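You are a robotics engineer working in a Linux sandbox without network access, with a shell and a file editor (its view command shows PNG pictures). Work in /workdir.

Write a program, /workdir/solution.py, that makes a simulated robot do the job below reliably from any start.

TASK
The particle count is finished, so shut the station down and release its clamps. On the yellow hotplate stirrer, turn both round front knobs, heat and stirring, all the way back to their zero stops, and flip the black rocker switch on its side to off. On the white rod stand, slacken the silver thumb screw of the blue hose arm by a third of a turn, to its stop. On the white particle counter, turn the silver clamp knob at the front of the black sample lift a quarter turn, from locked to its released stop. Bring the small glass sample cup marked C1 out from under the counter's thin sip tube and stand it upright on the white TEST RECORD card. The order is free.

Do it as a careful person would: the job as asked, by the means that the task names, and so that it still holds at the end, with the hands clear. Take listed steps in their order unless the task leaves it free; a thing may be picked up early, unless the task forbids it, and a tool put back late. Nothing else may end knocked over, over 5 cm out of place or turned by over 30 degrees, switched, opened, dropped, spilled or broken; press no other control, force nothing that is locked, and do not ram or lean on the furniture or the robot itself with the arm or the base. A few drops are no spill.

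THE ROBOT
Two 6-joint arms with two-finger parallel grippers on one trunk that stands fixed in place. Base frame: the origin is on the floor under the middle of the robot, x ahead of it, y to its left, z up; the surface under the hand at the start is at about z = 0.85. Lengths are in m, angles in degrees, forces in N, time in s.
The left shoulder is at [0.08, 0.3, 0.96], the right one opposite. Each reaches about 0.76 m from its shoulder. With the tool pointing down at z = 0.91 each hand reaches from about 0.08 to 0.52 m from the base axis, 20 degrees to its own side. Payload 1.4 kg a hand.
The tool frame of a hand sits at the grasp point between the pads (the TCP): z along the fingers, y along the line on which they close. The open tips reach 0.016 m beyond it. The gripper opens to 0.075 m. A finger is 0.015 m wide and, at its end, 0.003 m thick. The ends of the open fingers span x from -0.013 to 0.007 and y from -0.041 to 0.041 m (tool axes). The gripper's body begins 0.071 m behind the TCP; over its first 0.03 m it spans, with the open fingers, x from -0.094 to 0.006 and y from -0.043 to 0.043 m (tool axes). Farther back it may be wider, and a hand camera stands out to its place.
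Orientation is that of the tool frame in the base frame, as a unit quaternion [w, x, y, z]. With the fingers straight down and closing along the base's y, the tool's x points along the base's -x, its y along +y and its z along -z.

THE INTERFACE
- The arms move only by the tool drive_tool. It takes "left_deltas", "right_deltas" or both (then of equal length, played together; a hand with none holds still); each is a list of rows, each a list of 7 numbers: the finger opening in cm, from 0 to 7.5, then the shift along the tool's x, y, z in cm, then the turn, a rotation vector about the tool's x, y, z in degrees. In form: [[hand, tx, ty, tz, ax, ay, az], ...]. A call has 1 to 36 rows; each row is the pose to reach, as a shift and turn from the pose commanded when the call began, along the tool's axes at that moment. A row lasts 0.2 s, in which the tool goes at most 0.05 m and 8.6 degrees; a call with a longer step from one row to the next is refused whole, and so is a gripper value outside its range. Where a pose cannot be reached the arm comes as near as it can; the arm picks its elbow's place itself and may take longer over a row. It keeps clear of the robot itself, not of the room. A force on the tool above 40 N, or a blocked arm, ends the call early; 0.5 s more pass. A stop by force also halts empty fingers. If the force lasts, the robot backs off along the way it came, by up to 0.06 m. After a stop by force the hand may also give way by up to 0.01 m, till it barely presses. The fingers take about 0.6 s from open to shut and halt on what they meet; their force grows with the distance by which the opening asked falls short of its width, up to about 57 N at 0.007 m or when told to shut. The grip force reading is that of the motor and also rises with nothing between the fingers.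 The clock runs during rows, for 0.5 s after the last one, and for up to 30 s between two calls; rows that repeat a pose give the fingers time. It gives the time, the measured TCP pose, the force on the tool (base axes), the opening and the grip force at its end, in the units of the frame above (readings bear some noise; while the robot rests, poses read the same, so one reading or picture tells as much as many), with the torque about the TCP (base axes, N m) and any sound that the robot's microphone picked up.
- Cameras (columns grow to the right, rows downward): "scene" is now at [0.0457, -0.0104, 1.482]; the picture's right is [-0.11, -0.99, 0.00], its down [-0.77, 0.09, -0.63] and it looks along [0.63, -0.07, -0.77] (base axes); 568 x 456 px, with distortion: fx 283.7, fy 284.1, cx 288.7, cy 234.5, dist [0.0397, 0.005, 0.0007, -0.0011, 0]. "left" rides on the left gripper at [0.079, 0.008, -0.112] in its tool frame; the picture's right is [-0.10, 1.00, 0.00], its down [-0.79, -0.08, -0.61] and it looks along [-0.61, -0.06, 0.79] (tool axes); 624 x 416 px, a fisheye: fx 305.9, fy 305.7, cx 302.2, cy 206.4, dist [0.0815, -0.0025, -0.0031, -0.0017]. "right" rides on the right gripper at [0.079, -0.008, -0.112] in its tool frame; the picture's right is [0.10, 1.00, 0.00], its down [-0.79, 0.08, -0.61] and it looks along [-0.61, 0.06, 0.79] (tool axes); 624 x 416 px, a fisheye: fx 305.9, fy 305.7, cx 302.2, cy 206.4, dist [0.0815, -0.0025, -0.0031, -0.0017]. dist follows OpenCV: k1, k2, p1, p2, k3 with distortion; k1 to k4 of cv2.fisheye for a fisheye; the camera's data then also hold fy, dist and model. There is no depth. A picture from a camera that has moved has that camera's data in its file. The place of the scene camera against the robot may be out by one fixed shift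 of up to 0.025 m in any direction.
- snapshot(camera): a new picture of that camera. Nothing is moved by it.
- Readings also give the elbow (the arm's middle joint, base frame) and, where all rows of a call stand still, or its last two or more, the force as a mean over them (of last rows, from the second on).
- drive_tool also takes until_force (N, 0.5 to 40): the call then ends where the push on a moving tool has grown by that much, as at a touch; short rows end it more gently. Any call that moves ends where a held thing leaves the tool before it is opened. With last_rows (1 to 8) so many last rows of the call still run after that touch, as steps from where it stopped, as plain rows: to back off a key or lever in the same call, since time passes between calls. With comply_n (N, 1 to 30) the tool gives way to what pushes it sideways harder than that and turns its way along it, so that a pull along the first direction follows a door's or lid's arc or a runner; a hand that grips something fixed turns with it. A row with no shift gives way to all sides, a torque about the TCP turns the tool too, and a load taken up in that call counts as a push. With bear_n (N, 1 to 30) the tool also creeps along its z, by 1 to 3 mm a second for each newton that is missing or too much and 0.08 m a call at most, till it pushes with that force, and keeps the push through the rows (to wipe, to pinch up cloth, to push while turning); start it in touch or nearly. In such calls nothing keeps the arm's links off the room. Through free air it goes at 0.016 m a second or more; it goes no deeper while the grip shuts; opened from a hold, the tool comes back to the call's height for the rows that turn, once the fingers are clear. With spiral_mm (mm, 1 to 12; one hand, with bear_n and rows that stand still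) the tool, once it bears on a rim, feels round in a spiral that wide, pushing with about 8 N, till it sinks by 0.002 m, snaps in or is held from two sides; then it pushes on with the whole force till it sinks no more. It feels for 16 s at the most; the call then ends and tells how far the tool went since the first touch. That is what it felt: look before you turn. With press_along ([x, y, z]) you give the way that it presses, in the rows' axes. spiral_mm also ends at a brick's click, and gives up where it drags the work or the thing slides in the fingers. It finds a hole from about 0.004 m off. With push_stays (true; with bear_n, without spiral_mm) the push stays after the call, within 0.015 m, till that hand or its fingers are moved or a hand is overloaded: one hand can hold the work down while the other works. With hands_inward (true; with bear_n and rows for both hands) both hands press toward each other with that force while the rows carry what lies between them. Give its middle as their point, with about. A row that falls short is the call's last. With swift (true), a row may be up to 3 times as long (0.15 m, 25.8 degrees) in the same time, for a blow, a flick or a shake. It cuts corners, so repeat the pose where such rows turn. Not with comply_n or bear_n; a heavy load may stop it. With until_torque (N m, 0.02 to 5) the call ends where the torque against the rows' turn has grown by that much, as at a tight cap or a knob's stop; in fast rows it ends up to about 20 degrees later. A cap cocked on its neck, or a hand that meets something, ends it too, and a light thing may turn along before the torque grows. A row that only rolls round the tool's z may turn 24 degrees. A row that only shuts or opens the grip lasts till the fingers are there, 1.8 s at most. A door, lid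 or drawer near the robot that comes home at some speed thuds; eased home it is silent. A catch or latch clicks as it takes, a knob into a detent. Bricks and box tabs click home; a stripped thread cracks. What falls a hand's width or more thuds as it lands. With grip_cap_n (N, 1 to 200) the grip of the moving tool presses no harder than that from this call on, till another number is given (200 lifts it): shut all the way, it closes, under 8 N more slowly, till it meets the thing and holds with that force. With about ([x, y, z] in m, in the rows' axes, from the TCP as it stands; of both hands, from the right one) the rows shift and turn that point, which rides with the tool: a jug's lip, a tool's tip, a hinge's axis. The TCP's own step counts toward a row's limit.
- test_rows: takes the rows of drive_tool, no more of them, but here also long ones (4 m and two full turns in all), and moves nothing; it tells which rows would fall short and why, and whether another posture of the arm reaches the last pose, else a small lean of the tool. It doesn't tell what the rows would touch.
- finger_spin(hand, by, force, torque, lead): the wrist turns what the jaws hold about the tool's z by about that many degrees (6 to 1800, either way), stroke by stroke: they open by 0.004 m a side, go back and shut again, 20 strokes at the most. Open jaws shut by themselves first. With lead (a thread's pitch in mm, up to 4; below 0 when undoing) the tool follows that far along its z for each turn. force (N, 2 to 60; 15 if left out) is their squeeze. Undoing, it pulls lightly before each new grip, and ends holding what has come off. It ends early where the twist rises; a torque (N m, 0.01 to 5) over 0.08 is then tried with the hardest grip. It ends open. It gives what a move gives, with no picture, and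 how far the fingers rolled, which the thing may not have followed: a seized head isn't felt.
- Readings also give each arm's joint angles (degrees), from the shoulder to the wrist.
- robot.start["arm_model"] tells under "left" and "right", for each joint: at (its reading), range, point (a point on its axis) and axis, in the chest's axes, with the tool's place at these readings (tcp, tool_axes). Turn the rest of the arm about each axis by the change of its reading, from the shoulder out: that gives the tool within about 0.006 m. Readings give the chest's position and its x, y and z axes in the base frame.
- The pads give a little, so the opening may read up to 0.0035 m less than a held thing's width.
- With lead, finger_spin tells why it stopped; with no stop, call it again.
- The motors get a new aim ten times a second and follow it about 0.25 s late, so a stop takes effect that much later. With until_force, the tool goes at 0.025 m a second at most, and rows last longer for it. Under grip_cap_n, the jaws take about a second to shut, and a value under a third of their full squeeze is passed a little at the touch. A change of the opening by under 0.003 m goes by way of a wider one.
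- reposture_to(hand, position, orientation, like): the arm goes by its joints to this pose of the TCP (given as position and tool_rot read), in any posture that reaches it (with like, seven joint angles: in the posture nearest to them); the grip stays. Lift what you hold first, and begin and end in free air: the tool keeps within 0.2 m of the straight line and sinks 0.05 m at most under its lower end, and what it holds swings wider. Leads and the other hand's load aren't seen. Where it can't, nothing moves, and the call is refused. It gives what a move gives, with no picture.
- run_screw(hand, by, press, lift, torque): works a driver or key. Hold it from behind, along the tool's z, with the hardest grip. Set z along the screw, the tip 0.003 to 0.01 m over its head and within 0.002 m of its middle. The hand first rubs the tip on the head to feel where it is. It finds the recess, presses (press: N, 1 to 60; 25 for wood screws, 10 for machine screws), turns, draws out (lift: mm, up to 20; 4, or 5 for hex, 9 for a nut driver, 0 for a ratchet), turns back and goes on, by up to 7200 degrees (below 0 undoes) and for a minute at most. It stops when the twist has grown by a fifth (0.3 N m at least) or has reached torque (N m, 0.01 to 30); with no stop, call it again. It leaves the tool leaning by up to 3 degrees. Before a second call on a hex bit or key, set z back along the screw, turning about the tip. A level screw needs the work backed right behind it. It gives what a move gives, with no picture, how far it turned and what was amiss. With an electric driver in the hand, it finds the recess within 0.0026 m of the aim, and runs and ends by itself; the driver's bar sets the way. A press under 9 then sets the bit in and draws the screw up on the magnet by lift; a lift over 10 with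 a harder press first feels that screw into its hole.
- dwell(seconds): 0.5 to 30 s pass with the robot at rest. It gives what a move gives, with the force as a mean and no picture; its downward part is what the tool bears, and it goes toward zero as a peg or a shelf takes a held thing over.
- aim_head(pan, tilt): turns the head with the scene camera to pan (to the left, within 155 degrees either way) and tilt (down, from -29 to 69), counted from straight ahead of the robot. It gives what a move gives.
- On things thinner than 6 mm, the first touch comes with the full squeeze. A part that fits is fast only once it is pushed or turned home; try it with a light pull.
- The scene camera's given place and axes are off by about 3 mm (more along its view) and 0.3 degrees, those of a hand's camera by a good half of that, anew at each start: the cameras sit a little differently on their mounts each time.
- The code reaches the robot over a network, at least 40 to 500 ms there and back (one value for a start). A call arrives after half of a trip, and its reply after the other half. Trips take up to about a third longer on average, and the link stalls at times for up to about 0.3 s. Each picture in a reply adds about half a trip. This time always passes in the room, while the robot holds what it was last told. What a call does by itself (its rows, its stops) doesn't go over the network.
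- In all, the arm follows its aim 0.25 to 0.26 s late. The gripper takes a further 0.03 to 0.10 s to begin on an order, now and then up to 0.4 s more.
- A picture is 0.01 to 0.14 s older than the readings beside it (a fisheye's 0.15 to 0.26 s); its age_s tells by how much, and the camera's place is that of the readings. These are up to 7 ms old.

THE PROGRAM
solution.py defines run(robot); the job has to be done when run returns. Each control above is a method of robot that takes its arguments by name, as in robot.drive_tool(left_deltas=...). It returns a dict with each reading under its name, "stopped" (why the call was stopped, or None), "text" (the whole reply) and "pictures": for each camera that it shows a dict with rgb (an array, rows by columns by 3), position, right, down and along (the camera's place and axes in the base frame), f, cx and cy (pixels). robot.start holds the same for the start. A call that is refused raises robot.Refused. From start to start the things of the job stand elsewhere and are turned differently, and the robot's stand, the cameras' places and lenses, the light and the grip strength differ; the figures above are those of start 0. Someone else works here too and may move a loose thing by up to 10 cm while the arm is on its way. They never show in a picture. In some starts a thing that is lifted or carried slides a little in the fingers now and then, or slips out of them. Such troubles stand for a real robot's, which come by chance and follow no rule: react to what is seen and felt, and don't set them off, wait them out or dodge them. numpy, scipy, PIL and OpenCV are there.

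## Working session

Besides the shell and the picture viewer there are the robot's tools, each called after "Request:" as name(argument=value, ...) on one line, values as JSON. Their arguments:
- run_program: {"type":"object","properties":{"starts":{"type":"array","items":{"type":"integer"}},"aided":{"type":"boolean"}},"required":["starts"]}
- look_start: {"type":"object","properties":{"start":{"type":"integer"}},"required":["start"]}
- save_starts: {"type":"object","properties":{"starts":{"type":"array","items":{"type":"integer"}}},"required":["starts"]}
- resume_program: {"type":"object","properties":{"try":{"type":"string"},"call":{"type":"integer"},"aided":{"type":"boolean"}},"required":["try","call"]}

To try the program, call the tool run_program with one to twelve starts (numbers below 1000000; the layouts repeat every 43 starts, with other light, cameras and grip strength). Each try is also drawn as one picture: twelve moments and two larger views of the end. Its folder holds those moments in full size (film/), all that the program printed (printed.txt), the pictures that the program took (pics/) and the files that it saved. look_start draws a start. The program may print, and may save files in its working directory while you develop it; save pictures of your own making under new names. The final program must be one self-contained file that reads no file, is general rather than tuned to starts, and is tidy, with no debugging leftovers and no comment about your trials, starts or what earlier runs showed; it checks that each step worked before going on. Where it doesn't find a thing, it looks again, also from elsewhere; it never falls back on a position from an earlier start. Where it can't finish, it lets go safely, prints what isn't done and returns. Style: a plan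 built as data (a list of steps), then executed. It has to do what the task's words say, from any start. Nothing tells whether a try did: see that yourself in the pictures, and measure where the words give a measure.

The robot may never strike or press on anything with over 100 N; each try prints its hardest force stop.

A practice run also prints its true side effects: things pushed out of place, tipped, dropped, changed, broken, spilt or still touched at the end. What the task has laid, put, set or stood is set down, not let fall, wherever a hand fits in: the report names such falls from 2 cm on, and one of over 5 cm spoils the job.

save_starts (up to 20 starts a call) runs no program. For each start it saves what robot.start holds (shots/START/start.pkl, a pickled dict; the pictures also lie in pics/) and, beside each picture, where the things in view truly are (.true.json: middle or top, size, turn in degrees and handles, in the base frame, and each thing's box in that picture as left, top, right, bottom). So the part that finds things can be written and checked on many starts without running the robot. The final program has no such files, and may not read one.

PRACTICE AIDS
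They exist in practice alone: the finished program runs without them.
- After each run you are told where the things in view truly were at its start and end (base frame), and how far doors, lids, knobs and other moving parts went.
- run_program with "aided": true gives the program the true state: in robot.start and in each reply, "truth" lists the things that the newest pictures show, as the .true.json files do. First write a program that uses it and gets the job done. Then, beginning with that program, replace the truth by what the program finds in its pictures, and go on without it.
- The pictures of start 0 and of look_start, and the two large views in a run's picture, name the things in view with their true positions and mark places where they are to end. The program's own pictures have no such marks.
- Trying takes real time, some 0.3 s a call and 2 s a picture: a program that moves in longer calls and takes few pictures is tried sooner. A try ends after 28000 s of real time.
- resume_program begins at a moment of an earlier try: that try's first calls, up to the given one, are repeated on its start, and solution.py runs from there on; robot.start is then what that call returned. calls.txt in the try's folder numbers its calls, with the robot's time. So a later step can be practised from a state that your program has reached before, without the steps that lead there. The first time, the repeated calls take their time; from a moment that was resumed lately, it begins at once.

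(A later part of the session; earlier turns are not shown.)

```bash
cd /workdir && cat src/e_hand.py && cat dev/x6.py && cat dev/p5.py && cat dev/cu.py
```

```text
# ---------------------------------------------------------------- moving an arm

FOLDED = np.array([[-30.0, 125.0, 60.0], [-10.0, 100.0, 60.0], [-30.0, 105.0, 30.0]])
ROWS_PER_CALL = 32
MOST_NUDGES = 10
# Degrees by which the joints give way to one N m.
SOFTNESS = np.array([0.7, 0.7, 0.7, 1.4, 5.7, 5.7])


def drag(q):
    """Friction leaves each joint this many degrees behind its command, in the way it last moved.
    The shoulder's grows with the weight that it holds out."""
    slants = np.radians(np.cumsum(q[..., 1:4], -1) - [0, FOREARM_BEND, 0])
    load = np.maximum(np.sin(slants) @ [0.43, 0.28, 0.13], 0.3)
    return np.array([0.22, 0.15, 0.42, 0.25, 0.2, 0.15]) + load[..., None] * np.eye(6)[1]


def joint_line(start, end, step):
    count = int(np.abs(end - start).max() / step) + 1
    return start + np.linspace(0, 1, count + 1)[:, None] * (end - start)


def find_route(arm, start, end, opening, solids, wanted_gap):
    """Postures between which straight joint moves keep the arm clear; None if there are none."""
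    gaps = np.minimum(wanted_gap, arm.clearance([start, end], opening, solids) - 0.003)

    def retreats(q):
        poses = [shift(0, 0, up) @ drawn_back(arm.tool(q), back)
                 for up, back in ((0, 0.06), (0.06, 0), (0.06, 0.08), (0.14, 0.08))]
        found = np.r_[arm.joints(poses), [[q[0], *fold, 0, q[5] * k] for fold in FOLDED for k in (1, 0)]]
        return [q] + list(found[joint_room(found) > 0])

    def clear(a, b):
        line = joint_line(a, b, 3.0)
        from_ends = [np.abs(line - q).max(1) for q in (start, end)]
        need = np.min([gap + 0.0006 * np.maximum(far - 6, 0) for gap, far in zip(gaps, from_ends)], axis=0)
        return (arm.clearance(line, opening, solids) >= np.minimum(need, wanted_gap)).all()

    outs = [q for q in retreats(start) if clear(start, q)]
    ins = [q for q in retreats(end) if clear(q, end)]
    routes = [np.array([start, a, b, end]) for a in outs for b in ins]
    for route in sorted(routes, key=lambda r: np.linalg.norm(np.diff(r, axis=0), axis=1).sum()):
        if clear(route[1], route[2]):
            return [b for a, b in zip(route, route[1:]) if np.any(a != b)]


class Hand:
    """One arm. Poses are those believed true; postures are joint angles as the motors have them.

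    `target` is the posture in which the arm is expected to rest under the present command.
    """

    def __init__(self, cell, side):
        self.cell, self.side = cell, side
        self.motors = Arm(side)
        self.target = self.joints
        self.way = np.zeros(6)
        self.grip = FULL_OPENING
        self.has_seen = set()

    def read(self, name):
        return self.cell.reading[f"{self.side}_{name}"]

    @property
    def arm(self):
        return self.cell.belief.arm(self.side)

    @property
    def reported(self):
        w, x, y, z = self.read("tool_rot")
        return shift(self.read("position")) @ turn(Rotation.from_quat([x, y, z, w]).as_rotvec(degrees=True))

    @property
    def joints(self):
        return self.motors.joints(self.reported)

    @property
    def pose(self):
        return self.arm.tool(self.joints)

    @property
    def aim(self):
        return self.arm.tool(self.target)

    @property
    def lag(self):
        """Where the tool is, seen from where it is aimed (base axes)."""
        return self.pose[:3, 3] - self.aim[:3, 3]

    @property
    def levers(self):
        """How far the tool goes for one degree of each joint."""
        return (self.arm.tool(self.joints + 0.01 * np.eye(6)) - self.pose)[:, :3, 3] / 0.01

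    def holds(self, width):
        return abs(self.read("opening") - width) < 0.006

    def command(self, postures, **options):
        """One call that takes the motors' command from the first posture through the others."""
        poses = self.motors.tool(postures)
        steps = inverse(poses[0]) @ poses[1:]
        rows = np.c_[np.full(len(steps), 100 * self.grip), 100 * steps[:, :3, 3], rotvec(steps)]
        self.cell.call("drive_tool", **{f"{self.side}_deltas": rows.tolist()}, **options)
        if self.cell.reading["stopped"]:
            self.target, self.way = self.joints, np.zeros(6)
            raise Trouble(f"the {self.side} arm stopped: {self.cell.reading['stopped']}")

    def move(self, postures, **options):
        """Drive through postures, leading each joint by its friction."""
        for first in range(0, len(postures), ROWS_PER_CALL):
            q = np.array([self.target, *postures[first:first + ROWS_PER_CALL]])
            ways = [self.way]
            for step in np.diff(q, axis=0):
                ways.append(np.clip(ways[-1] + step / 0.12, -1, 1))
            self.command(q + drag(q) * ways, **options)
            self.target, self.way = q[-1], ways[-1]

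    def glide(self, T, step=0.015):
        postures = self.arm.joints([*between(self.aim, T, step), T])
        if joint_room(postures[-1]) < -2:
            raise Trouble(f"the {self.side} arm does not reach so far")
        self.move(postures)

    def swing_to(self, angle, step):
        """Turn the whole arm about its base, to this angle of its first joint."""
        self.move(joint_line(self.target, np.r_[angle, self.target[1:]], step))

    def trim(self, point, tolerance):
        """Nudge the tool to a point. The nudges are damped, since joints that work against
        each other at full stretch would throw it up or down by their friction."""
        tolerance *= max(60 / self.joints[2], 1)
        for count in range(MOST_NUDGES):
            q = self.target = self.joints
            levers, miss = self.levers, point - self.pose[:3, 3]
            nudge = levers @ np.linalg.solve(levers.T @ levers + 0.004 ** 2 * np.eye(3), miss)
            if np.linalg.norm(nudge @ levers) < tolerance * (1 + count / MOST_NUDGES):
                break
            self.command(q + np.outer([0, 0.5, 1], nudge))
            self.way = np.clip(self.way + (q + nudge - self.joints) / drag(q), -1, 1)
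            self.target = self.joints
        if np.linalg.norm(point - self.pose[:3, 3]) > tolerance + 0.005:
            raise Trouble(f"the {self.side} arm does not get to its place")

    def settle(self, T, step=0.015, tolerance=0.0014):
        """Go to T in free air, and take out what the soft joints leave over."""
        self.target = self.joints
        self.glide(T, step)
        self.trim(T[:3, 3], tolerance)

    def travel(self, end):
        """Go to a posture round everything that is known; by a wide berth until the hand's
        camera has shown where the hand truly is."""
        q = self.target = self.joints
        for gap in (0.03, 0.015) if self.has_seen else (0.06, 0.04):
            route = find_route(self.arm, q, end, self.grip, self.cell.solids(), gap)
            if route is not None:
                break
        else:
            raise Trouble(f"there is no clear way for the {self.side} arm")
        postures = []
        for stop in route:
            line = joint_line(q, stop, 0.5)
            steps = inverse(self.motors.tool(line[:-1])) @ self.motors.tool(line[1:])
            rows = np.cumsum(np.maximum(np.linalg.norm(steps[:, :3, 3], axis=1) / 0.028,
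                                        np.linalg.norm(rotvec(steps), axis=1) / 5.3))
            marks = np.linspace(0, rows[-1], int(rows[-1]) + 2)[1:-1]
            postures += [*line[1:][np.searchsorted(rows, marks)], stop, stop]
            q = stop
        self.move(postures)
        self.target = self.joints

    def go_to(self, T):
        self.travel(self.arm.joints(T))

    def park(self, outward=25.0):
        posture = np.array([outward if self.side == "left" else -outward, -48, 128, 50, 0, 0])
        if np.abs(self.joints - posture).max() > 5:
            self.travel(posture)

    def squeeze(self, force):
        self.grip = 0.0
        self.move([self.target] * 6, grip_cap_n=force)

    def push(self, force):
        """Push for a moment on what the tool touches (force in base axes); returns its pose meanwhile."""
        before, self.target = self.target, self.target + SOFTNESS * np.degrees(self.levers @ force)
        self.command(np.linspace(before, self.target, 9) + drag(before) * self.way)
        pose = self.pose
        self.relax()
        return pose

    def lower_until_it_rests(self, expected_z, step=0.003):
        """Lower what the hand holds until it stops following; the tool should be at about
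        `expected_z` then."""
        while self.aim[2, 3] > expected_z - 0.03:
            before = self.pose[2, 3]
            self.glide(shift(0, 0, -step) @ self.aim)
            stalled = before - self.pose[2, 3] < 0.4 * step
            if stalled and (self.pose[2, 3] < expected_z + 0.003 or self.lag[2] > 0.006):
                return
        raise Trouble("what the hand holds finds no rest")

    def relax(self):
        """Bring the command to where the arm is, so that it strains neither way."""
        with suppress(Trouble):
            self.command(np.linspace(self.target + drag(self.target) * self.way, self.joints, 5))
        self.target, self.way = self.joints, np.zeros(6)

    def let_go(self, widest):
        """Take the load off the arm, open the fingers and draw straight back."""
        self.relax()
        self.grip = min(widest, self.read("opening") + 0.024)
        for _ in range(4):
            with suppress(Trouble):
                self.move([self.target] * 3)
            if self.read("opening") > self.grip - 0.004:
                break
        self.target = self.joints
        postures = self.arm.joints(between(self.aim, drawn_back(self.aim, 0.07), 0.012))
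        self.move(postures[np.minimum.accumulate(joint_room(postures)) > -2])



# ---- fault injection (development only)
PLAN[:] = [PLAN[0], PLAN[5], PLAN[7], PLAN[8]]
KINDS = __KINDS__
STATE = {}
def _kind(cell):
    if 'rng' not in STATE:
        STATE['rng'] = np.random.default_rng(int(cell.robot.start['pictures']['scene']['rgb'].sum()))
        STATE['kind'] = STATE['rng'].choice(KINDS); print('RES FAULT', STATE['kind'])
    return STATE['kind']
def _off():
    a = STATE['rng'].uniform(0, 2 * np.pi); d = STATE['rng'].uniform(0.06, 0.1) * np.array([np.cos(a), np.sin(a), 0]); print('RES FAULT offset', np.round(d, 3)); return d
_cc, _hc, _fc = carry_cup, haul_cup, find_card
def carry_cup(cell, hand, grasp, goal):
    kind = _kind(cell)
    if kind in ('slip', 'edge') and not STATE.get('done') and goal[2] < BENCH_Z + 0.01:
        STATE['done'] = True
        _, way = plan_way(cell, hand, hand.pose @ inverse(grasp), grasp, goal)
        hand.settle(way[0] @ grasp, step=0.012, tolerance=0.002)
        if kind == 'edge':
            C = cell.pose('counter'); out = carry(inverse(C), way[0][:3, 3])[0] + 0.049 + STATE['rng'].uniform(0.002, 0.02)
            hand.settle(shift(-out * C[:3, 0]) @ way[0] @ grasp, step=0.012, tolerance=0.002)
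        else:
            hand.settle(way[1] @ grasp, step=0.012, tolerance=0.002)
            line = between(way[1], way[2], 0.01); hand.settle(line[STATE['rng'].integers(len(line))] @ grasp, step=0.012, tolerance=0.002)
        hand.grip = 0.075; hand.move([hand.target] * 5); hand.glide(drawn_back(hand.aim, 0.06)); hand.squeeze(CUP_SQUEEZE)
        print('RES FAULT dropped', TRUTH.get('sample cup'))
        raise Trouble('the cup has left the fingers')
    return _cc(cell, hand, grasp, goal)
def find_card(cell):
    _fc(cell)
    if _kind(cell) == 'card' and not STATE.get('done'):
        STATE['done'] = True
        for _ in range(30):
            d = _off(); p = cell.pose('card')[:3, 3] + d + 0.015 * Z
            if min(s.distance(p) for s in cell.solids()[1:]) > 0.06: break
        cell.belief.origin['card'] = shift(d) @ cell.belief.origin['card']
_run2 = run
def run(robot):
    STATE.clear(); _run2(robot)
from pt import *
from multiprocessing import Pool
def job(s):
    rng=np.random.default_rng(s); out=[]
    for what in ('cup','card'):
        for rep in range(2):
            c=cell(s)
            if 'cup' not in c.belief.origin or 'card' not in c.belief.origin: return out
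            for _ in range(200):
                a=rng.uniform(0,2*np.pi); d=rng.uniform(0.04,0.1)*np.array([np.cos(a),np.sin(a),0]); T=shift(d)@c.pose(what)
                if what=='cup':
                    inside=PLATFORM.placed(c.pose('counter')).distance(np.r_[T[:2,3],0.874+0.03])
                    loc=carry(inverse(c.pose('counter')),T[:3,3])
                    on=-0.035<loc[0]<0.02 and 0.03<loc[1]<0.14
                    if not on: T[2,3]=BENCH_Z
                    pts=carry(T,np.r_[ring(CUP_RADIUS,0.005)[::10],ring(CUP_RADIUS,0.03)[::10]])
                    if all(so.distance(pts).min()>0.003 for so in c.solids(without='cup')): break
                else:
                    pts=carry(T,rectangle(*np.outer(CARD_HALF,(-1,1)),0.004))
                    if all(so.distance(pts).min()>0.003 for so in c.solids()) and carry(inverse(c.pose('counter')),T[:3,3])[0]>-0.23: break
            c.belief.put(what,T,standing(0.001,0.1)); t=time.time()
            loc=np.round(carry(inverse(c.pose('counter')),T[:3,3]),3)
            try: h=plan_haul(c,c.hands); r='ok' if h.to_card else 'detour'
            except Trouble as e: r='FAIL'
            out.append((s,what,r,loc,round(time.time()-t,1)))
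    return out
if __name__=='__main__':
    R=sum(Pool(2).map(job,range(43)),[])
    import collections; print(collections.Counter((r[1],r[2]) for r in R), max(r[4] for r in R))
    for r in R:
        if r[2]=='FAIL' or (r[2]=='detour' and (r[1]=='card' or r[3][2]<0.01)): print(r, np.round(places(r[0])['stand'][:2,3],2))
import pickle,numpy as np,sys
for run in sys.argv[1:]:
    L=pickle.load(open(run+'/log.pkl','rb')); print(run); on=False
    for e in L:
        if e['kind']!='drive_tool' or 'haul_cup' not in e['where'] or 'reach' in e['where']: continue
        o=e['out']; side='right' if 'right_deltas' in e['kw'] else 'left'; T={t['name']:t for t in o.get('truth') or []}
        c,k=T.get('sample cup'),T.get('test record card')
        print(e['n'],e['where'][-28:],'%.1f'%o['time'],'tcp',np.round(o[side+'_position'],3),'op %.1f gf %.0f'%(1000*o[side+'_opening'],o[side+'_grasp_force']),'cup',c and (c['centre'],c.get('tilt'),c.get('foot_top_z')),'card',k and k['centre'], o['stopped'] or '')
```

```bash
cd /workdir && cat src/a_geom.py src/g_cell.py && sed -n 1,200p src/c_things.py
```

```text
"""Shut down the particle-count station.

The head camera finds the three devices. Each thing is then measured with a
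hand camera, by fitting a model of its edges, just before the hand works on it.
Every step checks its own result.
"""
from contextlib import suppress
from dataclasses import dataclass
from functools import cached_property
from itertools import product

import cv2
import numpy as np
from scipy.ndimage import map_coordinates
from scipy.spatial.transform import Rotation

# ---------------------------------------------------------------- geometry

X, Y, Z = np.eye(3)
SIDES = ("left", "right")
BENCH_Z = 0.85


class Trouble(Exception):
    """A step cannot go on as planned."""


def unit(v):
    v = np.asarray(v, float)
    return v / (np.linalg.norm(v, axis=-1, keepdims=True) + 1e-12)


def shift(*offset):
    """Transform for a shift, given as x, y, z or as one vector (or many)."""
    offset = np.asarray(offset if len(offset) == 3 else offset[0], float)
    T = np.tile(np.eye(4), offset.shape[:-1] + (1, 1))
    T[..., :3, 3] = offset
    return T


def turn(axis, degrees=1.0):
    """Transform(s) for a turn about an axis; turn(v) takes v as a rotation vector."""
    vector = np.asarray(degrees, float)[..., None] * np.asarray(axis, float)
    T = shift(np.zeros_like(vector))
    matrix = Rotation.from_rotvec(vector.reshape(-1, 3), degrees=True).as_matrix()
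    T[..., :3, :3] = matrix.reshape(vector.shape + (3,))
    return T


def inverse(T):
    return np.linalg.inv(T)


def rotvec(T):
    """Rotation vector of a transform, in degrees."""
    return Rotation.from_matrix(T[..., :3, :3]).as_rotvec(degrees=True)


def carry(T, points):
    """Points, given in frame T, in the frame that T is given in."""
    return np.asarray(points, float) @ np.swapaxes(T[..., :3, :3], -1, -2) + (
        T[..., None, :3, 3] if T.ndim > 2 else T[:3, 3])


def heading(T):
    return np.degrees(np.arctan2(T[1, 0], T[0, 0]))


def on_bench(x, y, yaw=0.0):
    return shift(x, y, BENCH_Z) @ turn(Z, yaw)


def aim(pitch, yaw=0.0, roll=0.0):
    """Tool orientation: fingers ahead, pitched down, yawed left, then rolled."""
    return turn(Z, yaw) @ turn(Y, 90 + np.asarray(pitch, float)) @ turn(Z, roll)


def drawn_back(T, distance):
    return T @ shift(0, 0, -distance)


def between(A, B, step, angle=5.5):
    """Poses along the straight way from A (left out) to B."""
    vector = rotvec(inverse(A) @ B)
    offset = B[:3, 3] - A[:3, 3]
    count = int(max(np.linalg.norm(offset) / step, np.linalg.norm(vector) / angle)) + 1
    parts = np.arange(1, count + 1) / count
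    return shift(parts[:, None] * offset) @ A @ turn(vector, parts)


def wrap(degrees, period=360.0):
    return (degrees + period / 2) % period - period / 2


def grid(*axes):
    """All combinations of the given values, one flat array for each axis."""
    return [a.ravel() for a in np.meshgrid(*axes, indexing="ij")]


# ---------------------------------------------------------------- the robot and its looking

# How far outward the arms are parked, and how the head is turned from its first pan and tilt.
OVERVIEWS = [(25, 0, 0), (-30, 0, 0), (25, 25, -6), (25, -25, -6), (25, 0, -20), (-30, 55, -6), (-30, -55, -6)]
CUP_SPREAD = standing(0.016, 0.1, height=0.0015)
CARD_SPREAD = standing(0.018, 1.5)


class Cell:
    """The robot, its latest readings, and what it believes about the things."""

    def __init__(self, robot):
        self.robot = robot
        self.reading = robot.start
        self.first_gaze = self.gaze = tuple(robot.start["head pan, tilt"])
        self.belief = Belief()
        self.hands = [Hand(self, side) for side in SIDES]
        self.working = None
        self.screw_turned = 0.0

    def call(self, control, **arguments):
        try:
            self.reading = getattr(self.robot, control)(**arguments)
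        except self.robot.Refused as refusal:
            raise Trouble(f"{control} was refused: {refusal}") from refusal

    def pose(self, name):
        return self.belief.pose(name)

    def solids(self, without=None):
        """Everything known that an arm has to keep clear of."""
        solids = [BENCH, TRUNK]
        for name in self.belief.origin:
            pose = self.pose(name)
            solids += [solid.placed(pose) for solid in SOLIDS[name] if solid.name != without]
            if name == "stand":
                solids.append(STAND_FOOT.placed(on_bench(*pose[:2, 3], heading(pose))))
        return solids

    def use(self, hand):
        """Let a hand work next; the other one is parked first."""
        for other in self.hands:
            if other is not hand:
                other.park()
        self.working = hand

    def picture(self, hand=None):
        """A picture from a hand's camera, or else from the head's."""
        camera = hand.side if hand else "scene"
        self.call("dwell", seconds=0.5)
        picture = Picture(camera, self.robot.snapshot(camera=camera)["pictures"][camera])
        if hand:
            picture.ride_on(hand.reported, hand.joints, hand.read("opening"))
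        self.belief.take_in(picture)
        for other in self.hands:
            if other is not hand:
                centres, radii = other.arm.balls(other.joints, other.read("opening"))
                picture.hide_balls(centres[0], radii)
        return picture

    def overviews(self):
        """One head picture after another, with the arms and the head placed anew for each."""
        for outward, pan, tilt in OVERVIEWS:
            for hand in self.hands:
                hand.park(outward)
            gaze = self.first_gaze[0] + pan, self.first_gaze[1] + tilt
            if gaze != self.gaze:
                self.call("aim_head", pan=gaze[0], tilt=gaze[1])
                self.belief.blur(self.belief.part["scene"], 0.3 * HEAD_SPREAD)
                self.gaze = gaze
            yield self.picture()

    def cup_spots(self, middle, reach):
        """Poses spread over the platform and the bench, at which to look for the cup."""
        counter = self.pose("counter")
        steps = 0.07 * np.arange(-(reach // 0.07), reach // 0.07 + 1)
        return np.array([counter @ shift(-0.007, y, PLATFORM_Z) for y in (0.06, 0.12)] + [
            on_bench(middle[0] + x, middle[1] + y, heading(counter)) @ shift(0, 0, CARD_THICKNESS / 2)
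            for x, y in product(steps, steps)])

    def makes_out(self, picture, name):
        """Whether a picture shows a thing where it was, or not far off; the belief learns from it."""
        belief = self.belief
        if name == "card":
            x, y, yaw = grid(*[(-0.09, 0, 0.09)] * 2, np.arange(0, 360, 9))
            spots = self.pose(name) @ shift(np.c_[x, y, 0 * x]) @ turn(Z, yaw)
            return (belief.search(picture, name, [self.pose(name)], standing(0.008, 3))
                    or belief.search(picture, name, spots, CARD_SPREAD))
        if name != "cup":
            return belief.observe(picture, name) or belief.observe(picture, name, doubt=1.0)
        middle = self.pose(name if name in belief.origin else "counter")[:3, 3]
        return belief.search(picture, name, self.cup_spots(middle, 0.15), CUP_SPREAD)

    def measure(self, hand, name):
        """Measure a thing with a hand's camera, from where the hand is."""
        picture = self.picture(hand)
        if not self.makes_out(picture, name):
            raise Trouble(f"the {name} is not to be seen from the {hand.side} hand")
        hand.has_seen.add(name)
        return picture

    def inspect(self, name, read=None, hands=None):
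        """Measure a thing from one place after another, until that and `read(picture)` succeed."""
        views = [(cost + 10 * (hand is not self.working), hand, T) for hand in hands or self.hands
                 for cost, T in plan_views(self, hand, self.viewpoint(name), SIGHTS[name])]
        reason = "it is out of reach"
        for _, hand, T in sorted(views, key=lambda view: view[0])[:2 if name == "card" else 4]:
            try:
                self.use(hand)
                hand.grip = FULL_OPENING
                hand.go_to(T)
                picture = self.measure(hand, name)
                return read(picture) if read else None
            except Trouble as trouble:
                reason = trouble
        raise Trouble(f"no good look at the {name}: {reason}")

    def viewpoint(self, name):
        """The frame from which a thing is looked at; the card has no front of its own."""
        pose = self.pose(name)
        return on_bench(*pose[:2, 3], heading(self.pose("counter"))) if name == "card" else pose

    def prepared(self, name, plan, *arguments):
        """A plan for one of the hands, made after that hand has had a look at the thing."""
        choice = plan(self, self.hands, *arguments)
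        if name not in choice.hand.has_seen:
            self.inspect(name, hands=[choice.hand])
            choice = plan(self, [choice.hand], *arguments)
        self.use(choice.hand)
        return choice


# ---------------------------------------------------------------- the things
# Each thing has a frame on the bench, with x from its front to its back. The
# hotplate's lies between its knobs, the stand's under its thumb screw (and it
# sinks with the hose arm), the counter's under the column of the sample lift.

PANEL = shift(0, 0, 0.043) @ turn(Y, -27.3)
# The rear end of the rocker switch, and the way that the rocker faces once it is off.
SWITCH_BUTTON, ROCKER_FACING = np.array([0.1385, 0.106, 0.052]), turn(Z, -13)[:3, 1]
CUP_RADIUS, CUP_HEIGHT = 0.0285, 0.036
CARD_HALF, CARD_THICKNESS = np.array([0.0635, 0.038]), 0.002
PLATFORM = box("platform", (-0.033, 0.021), (0.030, 0.140), (0, 0.024), 0.015)
PLATFORM_Z = 0.024
SCREW_Z, HOSE_ARM_DROP = 0.302, 0.068


@dataclass
class Dial:
    """A round control. Its frame lies where it is gripped, with z along its axis, inward."""
    name: str
    device: str
    frame: np.ndarray
    width: float
    travel: float
    squeeze: float
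    leans: tuple


KNOB_LEANS = (0, -10, 10, -20, 20, -30, -38)
HEAT_KNOB = Dial("heat knob", "hotplate", PANEL @ shift(0, 0.042, 0.012) @ turn(Y, 180),
                 width=0.0345, travel=270, squeeze=20, leans=KNOB_LEANS)
STIR_KNOB = Dial("stirring knob", "hotplate", PANEL @ shift(0, -0.042, 0.012) @ turn(Y, 180),
                 width=0.0345, travel=270, squeeze=20, leans=KNOB_LEANS)
THUMB_SCREW = Dial("thumb screw", "stand", shift(-0.015, 0, SCREW_Z) @ aim(0),
                   width=0.0247, travel=120, squeeze=28, leans=KNOB_LEANS)
CLAMP_KNOB = Dial("clamp knob", "counter", shift(-0.044, 0, 0.052) @ aim(0),
                  width=0.04, travel=90, squeeze=20, leans=(22, 26, 30, 34, 38, 44))

BENCH = box("bench", (-2, 2), (-2, 2), (0, BENCH_Z))
TRUNK = box("trunk", (-0.1, 0.06), (-0.1, 0.1), (0, 1.6), 0.04)
STAND_FOOT = box("foot", (-0.0375, 0.2075), (-0.115, 0.035), (0, 0.024))
SOLIDS = {
    "hotplate": [
        box("panel", (-0.032, 0.07), (-0.102, 0.102), (-0.02, 0), frame=PANEL),
        box("housing", (0.055, 0.33), (-0.102, 0.102), (0, 0.068)),
        box("plate", (0.1, 0.3), (-0.093, 0.093), (0, 0.1)),
        post("beaker", 0.174, 0.009, (0.1, 0.26), 0.058),
        post("heat knob", 0, 0.042, (0, 0.018), 0.0172, PANEL),
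        post("stirring knob", 0, -0.042, (0, 0.018), 0.0172, PANEL)],
    "stand": [
        post("rod", 0.011, -0.02, (0, 0.8), 0.007),
        box("boss", (0, 0.024), (-0.033, 0.015), (0.291, 0.319)),
        box("hose", (0.006, 0.03), (0.015, 0.16), (0.295, 0.35)),
        post("thumb screw", 0, 0, (-0.004, 0.004), 0.0124, THUMB_SCREW.frame)],
    "counter": [
        PLATFORM,
        post("column", 0.007, 0, (0, 0.3), 0.0186),
        box("head", (-0.015, 0.385), (-0.039, 0.196), (0.282, 0.445)),
        box("body", (0.1, 0.385), (-0.039, 0.196), (0, 0.3)),
        box("body", (0.04, 0.2), (-0.039, 0.086), (0, 0.3)),
        post("tube", -0.007, 0.1, (0.067, 0.13), 0.002),
        box("tube", (-0.005, 0.002), (0.075, 0.099), (0.13, 0.2), 0.002),
        box("tube", (-0.003, 0.005), (0.056, 0.08), (0.2, 0.3), 0.002),
        box("keyboard", (-0.15, 0.04), (-0.57, -0.104), (0, 0.037)),
        box("monitor", (0.08, 0.3), (-0.75, -0.19), (0, 0.45)),
        post("clamp knob", 0, 0, (-0.007, 0.007), 0.0205, CLAMP_KNOB.frame)],
    "cup": [post("cup", 0, 0, (0, CUP_HEIGHT), CUP_RADIUS)],
    "card": [],
}


@dataclass
class Sight:
    """How to look at a thing: the fingers aim at `point` from `back` away, pitched down so far."""
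    point: tuple
    pitch: float
    back: float


SIGHTS = {
    "hotplate": Sight((0.01, 0, 0.05), pitch=66, back=0.115),
    "stand": Sight((-0.015, 0.02, SCREW_Z), pitch=12, back=0.12),
    "counter": Sight((-0.035, 0.04, 0.05), pitch=45, back=0.11),
    "cup": Sight((0, 0, 0.03), pitch=52, back=0.12),
    "card": Sight((0, 0, 0), pitch=80, back=0.11),
}
```

```bash
cd /workdir && python dev/cu.py runs/033_start1014 runs/018_start134 | cut -c1-220; ls runs | tail -40
```

```text
runs/033_start1014
173 move_cup>haul_cup>squeeze 301.3 tcp [ 0.656 -0.29   0.903] op 56.1 gf 12 cup ([0.66, -0.289, 0.892], 0, [0.874, 0.91]) card [0.519, -0.04, 0.851] 
174 l_cup>carry_cup>settle>glide 302.3 tcp [ 0.656 -0.289  0.905] op 56.1 gf 12 cup ([0.66, -0.289, 0.893], 0, [0.875, 0.911]) card [0.519, -0.04, 0.851] 
175 l_cup>carry_cup>settle>glide 304.3 tcp [ 0.586 -0.29   0.904] op 56.1 gf 11 cup ([0.59, -0.291, 0.892], 0, [0.874, 0.91]) card [0.519, -0.04, 0.851] 
176 ul_cup>carry_cup>settle>trim 305.3 tcp [ 0.586 -0.29   0.904] op 56.1 gf 11 cup ([0.59, -0.291, 0.892], 0, [0.874, 0.911]) card [0.519, -0.04, 0.851] 
177 l_cup>carry_cup>settle>glide 310.5 tcp [ 0.512 -0.036  0.905] op 54.7 gf 15 cup ([0.52, -0.042, 0.869], 2, [0.85, 0.888]) card [0.49, 0.043, 0.851] 
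180 p>lower_until_it_rests>glide 319.2 tcp [ 0.514 -0.035  0.905] op 54.7 gf 15 cup ([0.522, -0.04, 0.869], 2, [0.85, 0.888]) card [0.49, 0.044, 0.851] 
181 p>lower_until_it_rests>glide 320.2 tcp [ 0.514 -0.034  0.904] op 54.7 gf 15 cup ([0.522, -0.039, 0.869], 1, [0.85, 0.887]) card [0.49, 0.045, 0.851] 
182 p>lower_until_it_rests>glide 321.2 tcp [ 0.516 -0.033  0.904] op 54.7 gf 15 cup ([0.524, -0.038, 0.868], 1, [0.85, 0.887]) card [0.489, 0.045, 0.851] 
183 ve_cup>haul_cup>let_go>relax 322.6 tcp [ 0.516 -0.035  0.905] op 54.7 gf 15 cup ([0.523, -0.039, 0.868], 1, [0.85, 0.887]) card [0.489, 0.045, 0.851] 
184 move_cup>haul_cup>let_go 324.0 tcp [ 0.516 -0.035  0.905] op 74.7 gf 0 cup ([0.523, -0.039, 0.868], 0, [0.85, 0.886]) card [0.489, 0.045, 0.851] 
185 move_cup>haul_cup>let_go 325.8 tcp [ 0.464 -0.033  0.952] op 74.7 gf 0 cup ([0.523, -0.039, 0.868], 0, [0.85, 0.886]) card [0.489, 0.045, 0.851] 
200 move_cup>haul_cup>squeeze 350.3 tcp [ 0.518 -0.035  0.881] op 56.0 gf 11 cup ([0.523, -0.039, 0.868], 0, [0.85, 0.886]) card [0.489, 0.045, 0.851] 
201 l_cup>carry_cup>settle>glide 351.6 tcp [ 0.515 -0.037  0.902] op 56.0 gf 11 cup ([0.52, -0.04, 0.888], 1, [0.869, 0.906]) card [0.489, 0.045, 0.851] 
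202 ul_cup>carry_cup>settle>trim 352.6 tcp [ 0.518 -0.036  0.906] op 56.0 gf 11 cup ([0.522, -0.039, 0.893], 0, [0.874, 0.911]) card [0.489, 0.045, 0.851] 
203 l_cup>carry_cup>settle>glide 354.9 tcp [0.484 0.049 0.907] op 56.0 gf 11 cup ([0.491, 0.045, 0.893], 0, [0.875, 0.911]) card [0.489, 0.045, 0.851] 
206 p>lower_until_it_rests>glide 357.9 tcp [0.484 0.049 0.905] op 56.0 gf 11 cup ([0.491, 0.045, 0.89], 0, [0.872, 0.909]) card [0.489, 0.045, 0.851] 
207 p>lower_until_it_rests>glide 358.9 tcp [0.484 0.049 0.9  ] op 56.0 gf 11 cup ([0.49, 0.045, 0.886], 0, [0.867, 0.904]) card [0.489, 0.045, 0.851] 
208 p>lower_until_it_rests>glide 359.9 tcp [0.483 0.049 0.898] op 56.0 gf 12 cup ([0.49, 0.045, 0.883], 0, [0.865, 0.901]) card [0.489, 0.045, 0.851] 
209 p>lower_until_it_rests>glide 360.9 tcp [0.483 0.049 0.896] op 56.0 gf 11 cup ([0.49, 0.045, 0.881], 0, [0.863, 0.9]) card [0.489, 0.045, 0.851] 
210 p>lower_until_it_rests>glide 361.9 tcp [0.483 0.048 0.892] op 56.0 gf 11 cup ([0.489, 0.045, 0.878], 0, [0.859, 0.896]) card [0.489, 0.045, 0.851] 
211 p>lower_until_it_rests>glide 362.9 tcp [0.483 0.048 0.889] op 56.0 gf 11 cup ([0.489, 0.045, 0.874], 0, [0.856, 0.893]) card [0.489, 0.045, 0.851] 
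212 p>lower_until_it_rests>glide 363.9 tcp [0.484 0.049 0.886] op 56.0 gf 11 cup ([0.49, 0.045, 0.871], 0, [0.853, 0.89]) card [0.489, 0.045, 0.851] 
213 p>lower_until_it_rests>glide 364.9 tcp [0.484 0.05  0.885] op 56.0 gf 11 cup ([0.491, 0.046, 0.87], 0, [0.852, 0.889]) card [0.49, 0.046, 0.851] 
214 ve_cup>haul_cup>let_go>relax 366.2 tcp [0.485 0.049 0.885] op 56.0 gf 11 cup ([0.491, 0.046, 0.87], 1, [0.852, 0.889]) card [0.49, 0.046, 0.851] 
215 move_cup>haul_cup>let_go 367.6 tcp [0.486 0.049 0.885] op 75.2 gf 0 cup ([0.491, 0.046, 0.87], 0, [0.852, 0.888]) card [0.49, 0.046, 0.851] 
216 move_cup>haul_cup>let_go 369.4 tcp [0.444 0.025 0.938] op 75.2 gf 0 cup ([0.491, 0.046, 0.87], 0, [0.852, 0.888]) card [0.49, 0.046, 0.851] 
runs/018_start134
228 move_cup>haul_cup>squeeze 506.1 tcp [ 0.66  -0.258  0.902] op 56.0 gf 9 cup ([0.662, -0.254, 0.892], 0, [0.874, 0.91]) card [0.567, -0.137, 0.851] 
229 l_cup>carry_cup>settle>glide 507.3 tcp [ 0.66  -0.259  0.903] op 56.0 gf 10 cup ([0.661, -0.254, 0.892], 0, [0.874, 0.91]) card [0.567, -0.137, 0.851] 
230 l_cup>carry_cup>settle>glide 509.7 tcp [ 0.585 -0.256  0.901] op 56.0 gf 10 cup ([0.587, -0.256, 0.89], 1, [0.871, 0.909]) card [0.567, -0.137, 0.851] 
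231 ul_cup>carry_cup>settle>trim 510.8 tcp [ 0.585 -0.257  0.902] op 56.0 gf 9 cup ([0.587, -0.256, 0.892], 1, [0.874, 0.91]) card [0.567, -0.137, 0.851] 
232 ul_cup>carry_cup>settle>trim 512.0 tcp [ 0.587 -0.257  0.906] op 55.8 gf 10 cup ([0.588, -0.256, 0.881], 1, [0.862, 0.899]) card [0.567, -0.137, 0.851] 
233 l_cup>carry_cup>settle>glide 513.3 tcp [ 0.586 -0.259  0.897] op 55.8 gf 10 cup ([0.588, -0.256, 0.873], 1, [0.854, 0.891]) card [0.567, -0.137, 0.851] 
234 ul_cup>carry_cup>settle>trim 514.5 tcp [ 0.584 -0.258  0.892] op 55.8 gf 10 cup ([0.586, -0.256, 0.868], 1, [0.85, 0.887]) card [0.567, -0.137, 0.851] 
235 ul_cup>carry_cup>settle>trim 515.6 tcp [ 0.584 -0.258  0.892] op 55.8 gf 9 cup ([0.586, -0.256, 0.868], 1, [0.85, 0.887]) card [0.567, -0.137, 0.851] 
236 l_cup>carry_cup>settle>glide 518.8 tcp [ 0.559 -0.136  0.891] op 55.8 gf 9 cup ([0.561, -0.138, 0.868], 1, [0.85, 0.887]) card [0.554, -0.073, 0.851] 
237 ul_cup>carry_cup>settle>trim 519.9 tcp [ 0.56  -0.136  0.891] op 55.8 gf 10 cup ([0.562, -0.137, 0.869], 1, [0.851, 0.888]) card [0.554, -0.073, 0.851] 
240 l_cup>carry_cup>settle>glide 549.9 tcp [ 0.56  -0.136  0.892] op 55.8 gf 9 cup ([0.562, -0.137, 0.869], 1, [0.85, 0.888]) card [0.554, -0.073, 0.851] 
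241 l_cup>carry_cup>settle>glide 551.4 tcp [ 0.586 -0.137  0.894] op 55.8 gf 10 cup ([0.587, -0.136, 0.871], 1, [0.853, 0.89]) card [0.554, -0.073, 0.851] 
242 l_cup>carry_cup>settle>glide 552.6 tcp [ 0.587 -0.136  0.894] op 55.8 gf 9 cup ([0.589, -0.135, 0.872], 1, [0.853, 0.89]) card [0.554, -0.073, 0.851] 
243 l_cup>carry_cup>settle>glide 554.7 tcp [ 0.549 -0.073  0.893] op 55.8 gf 10 cup ([0.551, -0.076, 0.871], 2, [0.852, 0.889]) card [0.523, -0.019, 0.853] 
244 p>lower_until_it_rests>glide 555.9 tcp [ 0.549 -0.073  0.891] op 55.8 gf 10 cup ([0.552, -0.076, 0.87], 2, [0.851, 0.889]) card [0.524, -0.019, 0.859] 
245 p>lower_until_it_rests>glide 557.0 tcp [ 0.549 -0.072  0.891] op 55.8 gf 10 cup ([0.552, -0.076, 0.87], 2, [0.851, 0.889]) card [0.524, -0.019, 0.859] 
246 p>lower_until_it_rests>glide 558.2 tcp [ 0.549 -0.072  0.891] op 55.8 gf 10 cup ([0.552, -0.076, 0.87], 2, [0.851, 0.889]) card [0.524, -0.019, 0.859] 
247 move_cup>haul_cup>let_go 559.7 tcp [ 0.55  -0.073  0.892] op 55.8 gf 9 cup ([0.552, -0.076, 0.87], 2, [0.851, 0.889]) card [0.524, -0.018, 0.859] 
248 move_cup>haul_cup>let_go 561.3 tcp [ 0.55  -0.073  0.892] op 74.7 gf 0 cup ([0.552, -0.076, 0.869], 3, [0.849, 0.889]) card [0.524, -0.017, 0.852] 
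249 move_cup>haul_cup>let_go 563.2 tcp [ 0.496 -0.072  0.938] op 74.7 gf 0 cup ([0.552, -0.076, 0.869], 3, [0.849, 0.889]) card [0.524, -0.017, 0.852] 
264 move_cup>haul_cup>squeeze 597.2 tcp [ 0.55  -0.077  0.878] op 55.1 gf 14 cup ([0.552, -0.077, 0.869], 3, [0.849, 0.889]) card [0.524, -0.018, 0.852] 
265 l_cup>carry_cup>settle>glide 598.3 tcp [ 0.549 -0.078  0.879] op 55.1 gf 15 cup ([0.552, -0.077, 0.869], 2, [0.85, 0.889]) card [0.524, -0.018, 0.851] 
266 l_cup>carry_cup>settle>glide 599.7 tcp [ 0.547 -0.078  0.886] op 55.1 gf 15 cup ([0.55, -0.078, 0.876], 2, [0.857, 0.896]) card [0.523, -0.018, 0.851] 
267 ul_cup>carry_cup>settle>trim 600.8 tcp [ 0.549 -0.078  0.894] op 55.1 gf 14 cup ([0.552, -0.077, 0.884], 3, [0.864, 0.904]) card [0.523, -0.018, 0.851] 
268 l_cup>carry_cup>settle>glide 603.0 tcp [ 0.516 -0.017  0.897] op 55.1 gf 14 cup ([0.52, -0.02, 0.889], 3, [0.869, 0.908]) card [0.523, -0.018, 0.851] 
269 ul_cup>carry_cup>settle>trim 604.1 tcp [ 0.515 -0.017  0.892] op 55.4 gf 14 cup ([0.519, -0.02, 0.884], 2, [0.865, 0.904]) card [0.523, -0.018, 0.851] 
272 p>lower_until_it_rests>glide 607.6 tcp [ 0.517 -0.017  0.89 ] op 55.4 gf 15 cup ([0.521, -0.019, 0.882], 2, [0.863, 0.902]) card [0.523, -0.018, 0.851] 
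273 p>lower_until_it_rests>glide 608.7 tcp [ 0.517 -0.017  0.888] op 55.4 gf 15 cup ([0.521, -0.019, 0.88], 2, [0.86, 0.9]) card [0.523, -0.018, 0.851] 
274 p>lower_until_it_rests>glide 609.9 tcp [ 0.517 -0.016  0.884] op 55.4 gf 14 cup ([0.521, -0.019, 0.876], 2, [0.857, 0.896]) card [0.523, -0.018, 0.851] 
275 p>lower_until_it_rests>glide 611.0 tcp [ 0.517 -0.016  0.88 ] op 55.4 gf 14 cup ([0.521, -0.019, 0.872], 2, [0.853, 0.892]) card [0.523, -0.018, 0.851] 
276 p>lower_until_it_rests>glide 612.1 tcp [ 0.518 -0.016  0.879] op 55.4 gf 14 cup ([0.522, -0.018, 0.871], 3, [0.852, 0.891]) card [0.523, -0.018, 0.851] 
277 p>lower_until_it_rests>glide 613.3 tcp [ 0.519 -0.015  0.879] op 55.4 gf 14 cup ([0.523, -0.018, 0.871], 3, [0.852, 0.891]) card [0.524, -0.017, 0.851] 
278 move_cup>haul_cup>let_go 614.8 tcp [ 0.52  -0.016  0.881] op 55.4 gf 15 cup ([0.524, -0.017, 0.872], 3, [0.852, 0.892]) card [0.525, -0.017, 0.851] 
279 move_cup>haul_cup>let_go 616.4 tcp [ 0.52  -0.015  0.88 ] op 74.3 gf 0 cup ([0.524, -0.017, 0.87], 0, [0.852, 0.888]) card [0.525, -0.017, 0.851] 
280 move_cup>haul_cup>let_go 618.3 tcp [ 0.475 -0.03   0.932] op 74.3 gf 0 cup ([0.524, -0.017, 0.87], 0, [0.852, 0.888]) card [0.525, -0.017, 0.851] 
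029_start266
029_start274
029_start275
029_start280
029_start284
029_start296
030_start275
030_start301
030_start302
030_start305
030_start309
030_start311
030_start312
030_start335
031_start1000
031_start1001
031_start1002
031_start1003
031_start1004
031_start1005
031_start1006
031_start1007
031_start1008
031_start1009
031_start1010
031_start1011
032_start344
032_start345
032_start346
032_start347
032_start349
032_start352
033_start1001
033_start1012
033_start1014
033_start1017
033_start1018
033_start1021
033_start1022
033_start134
```

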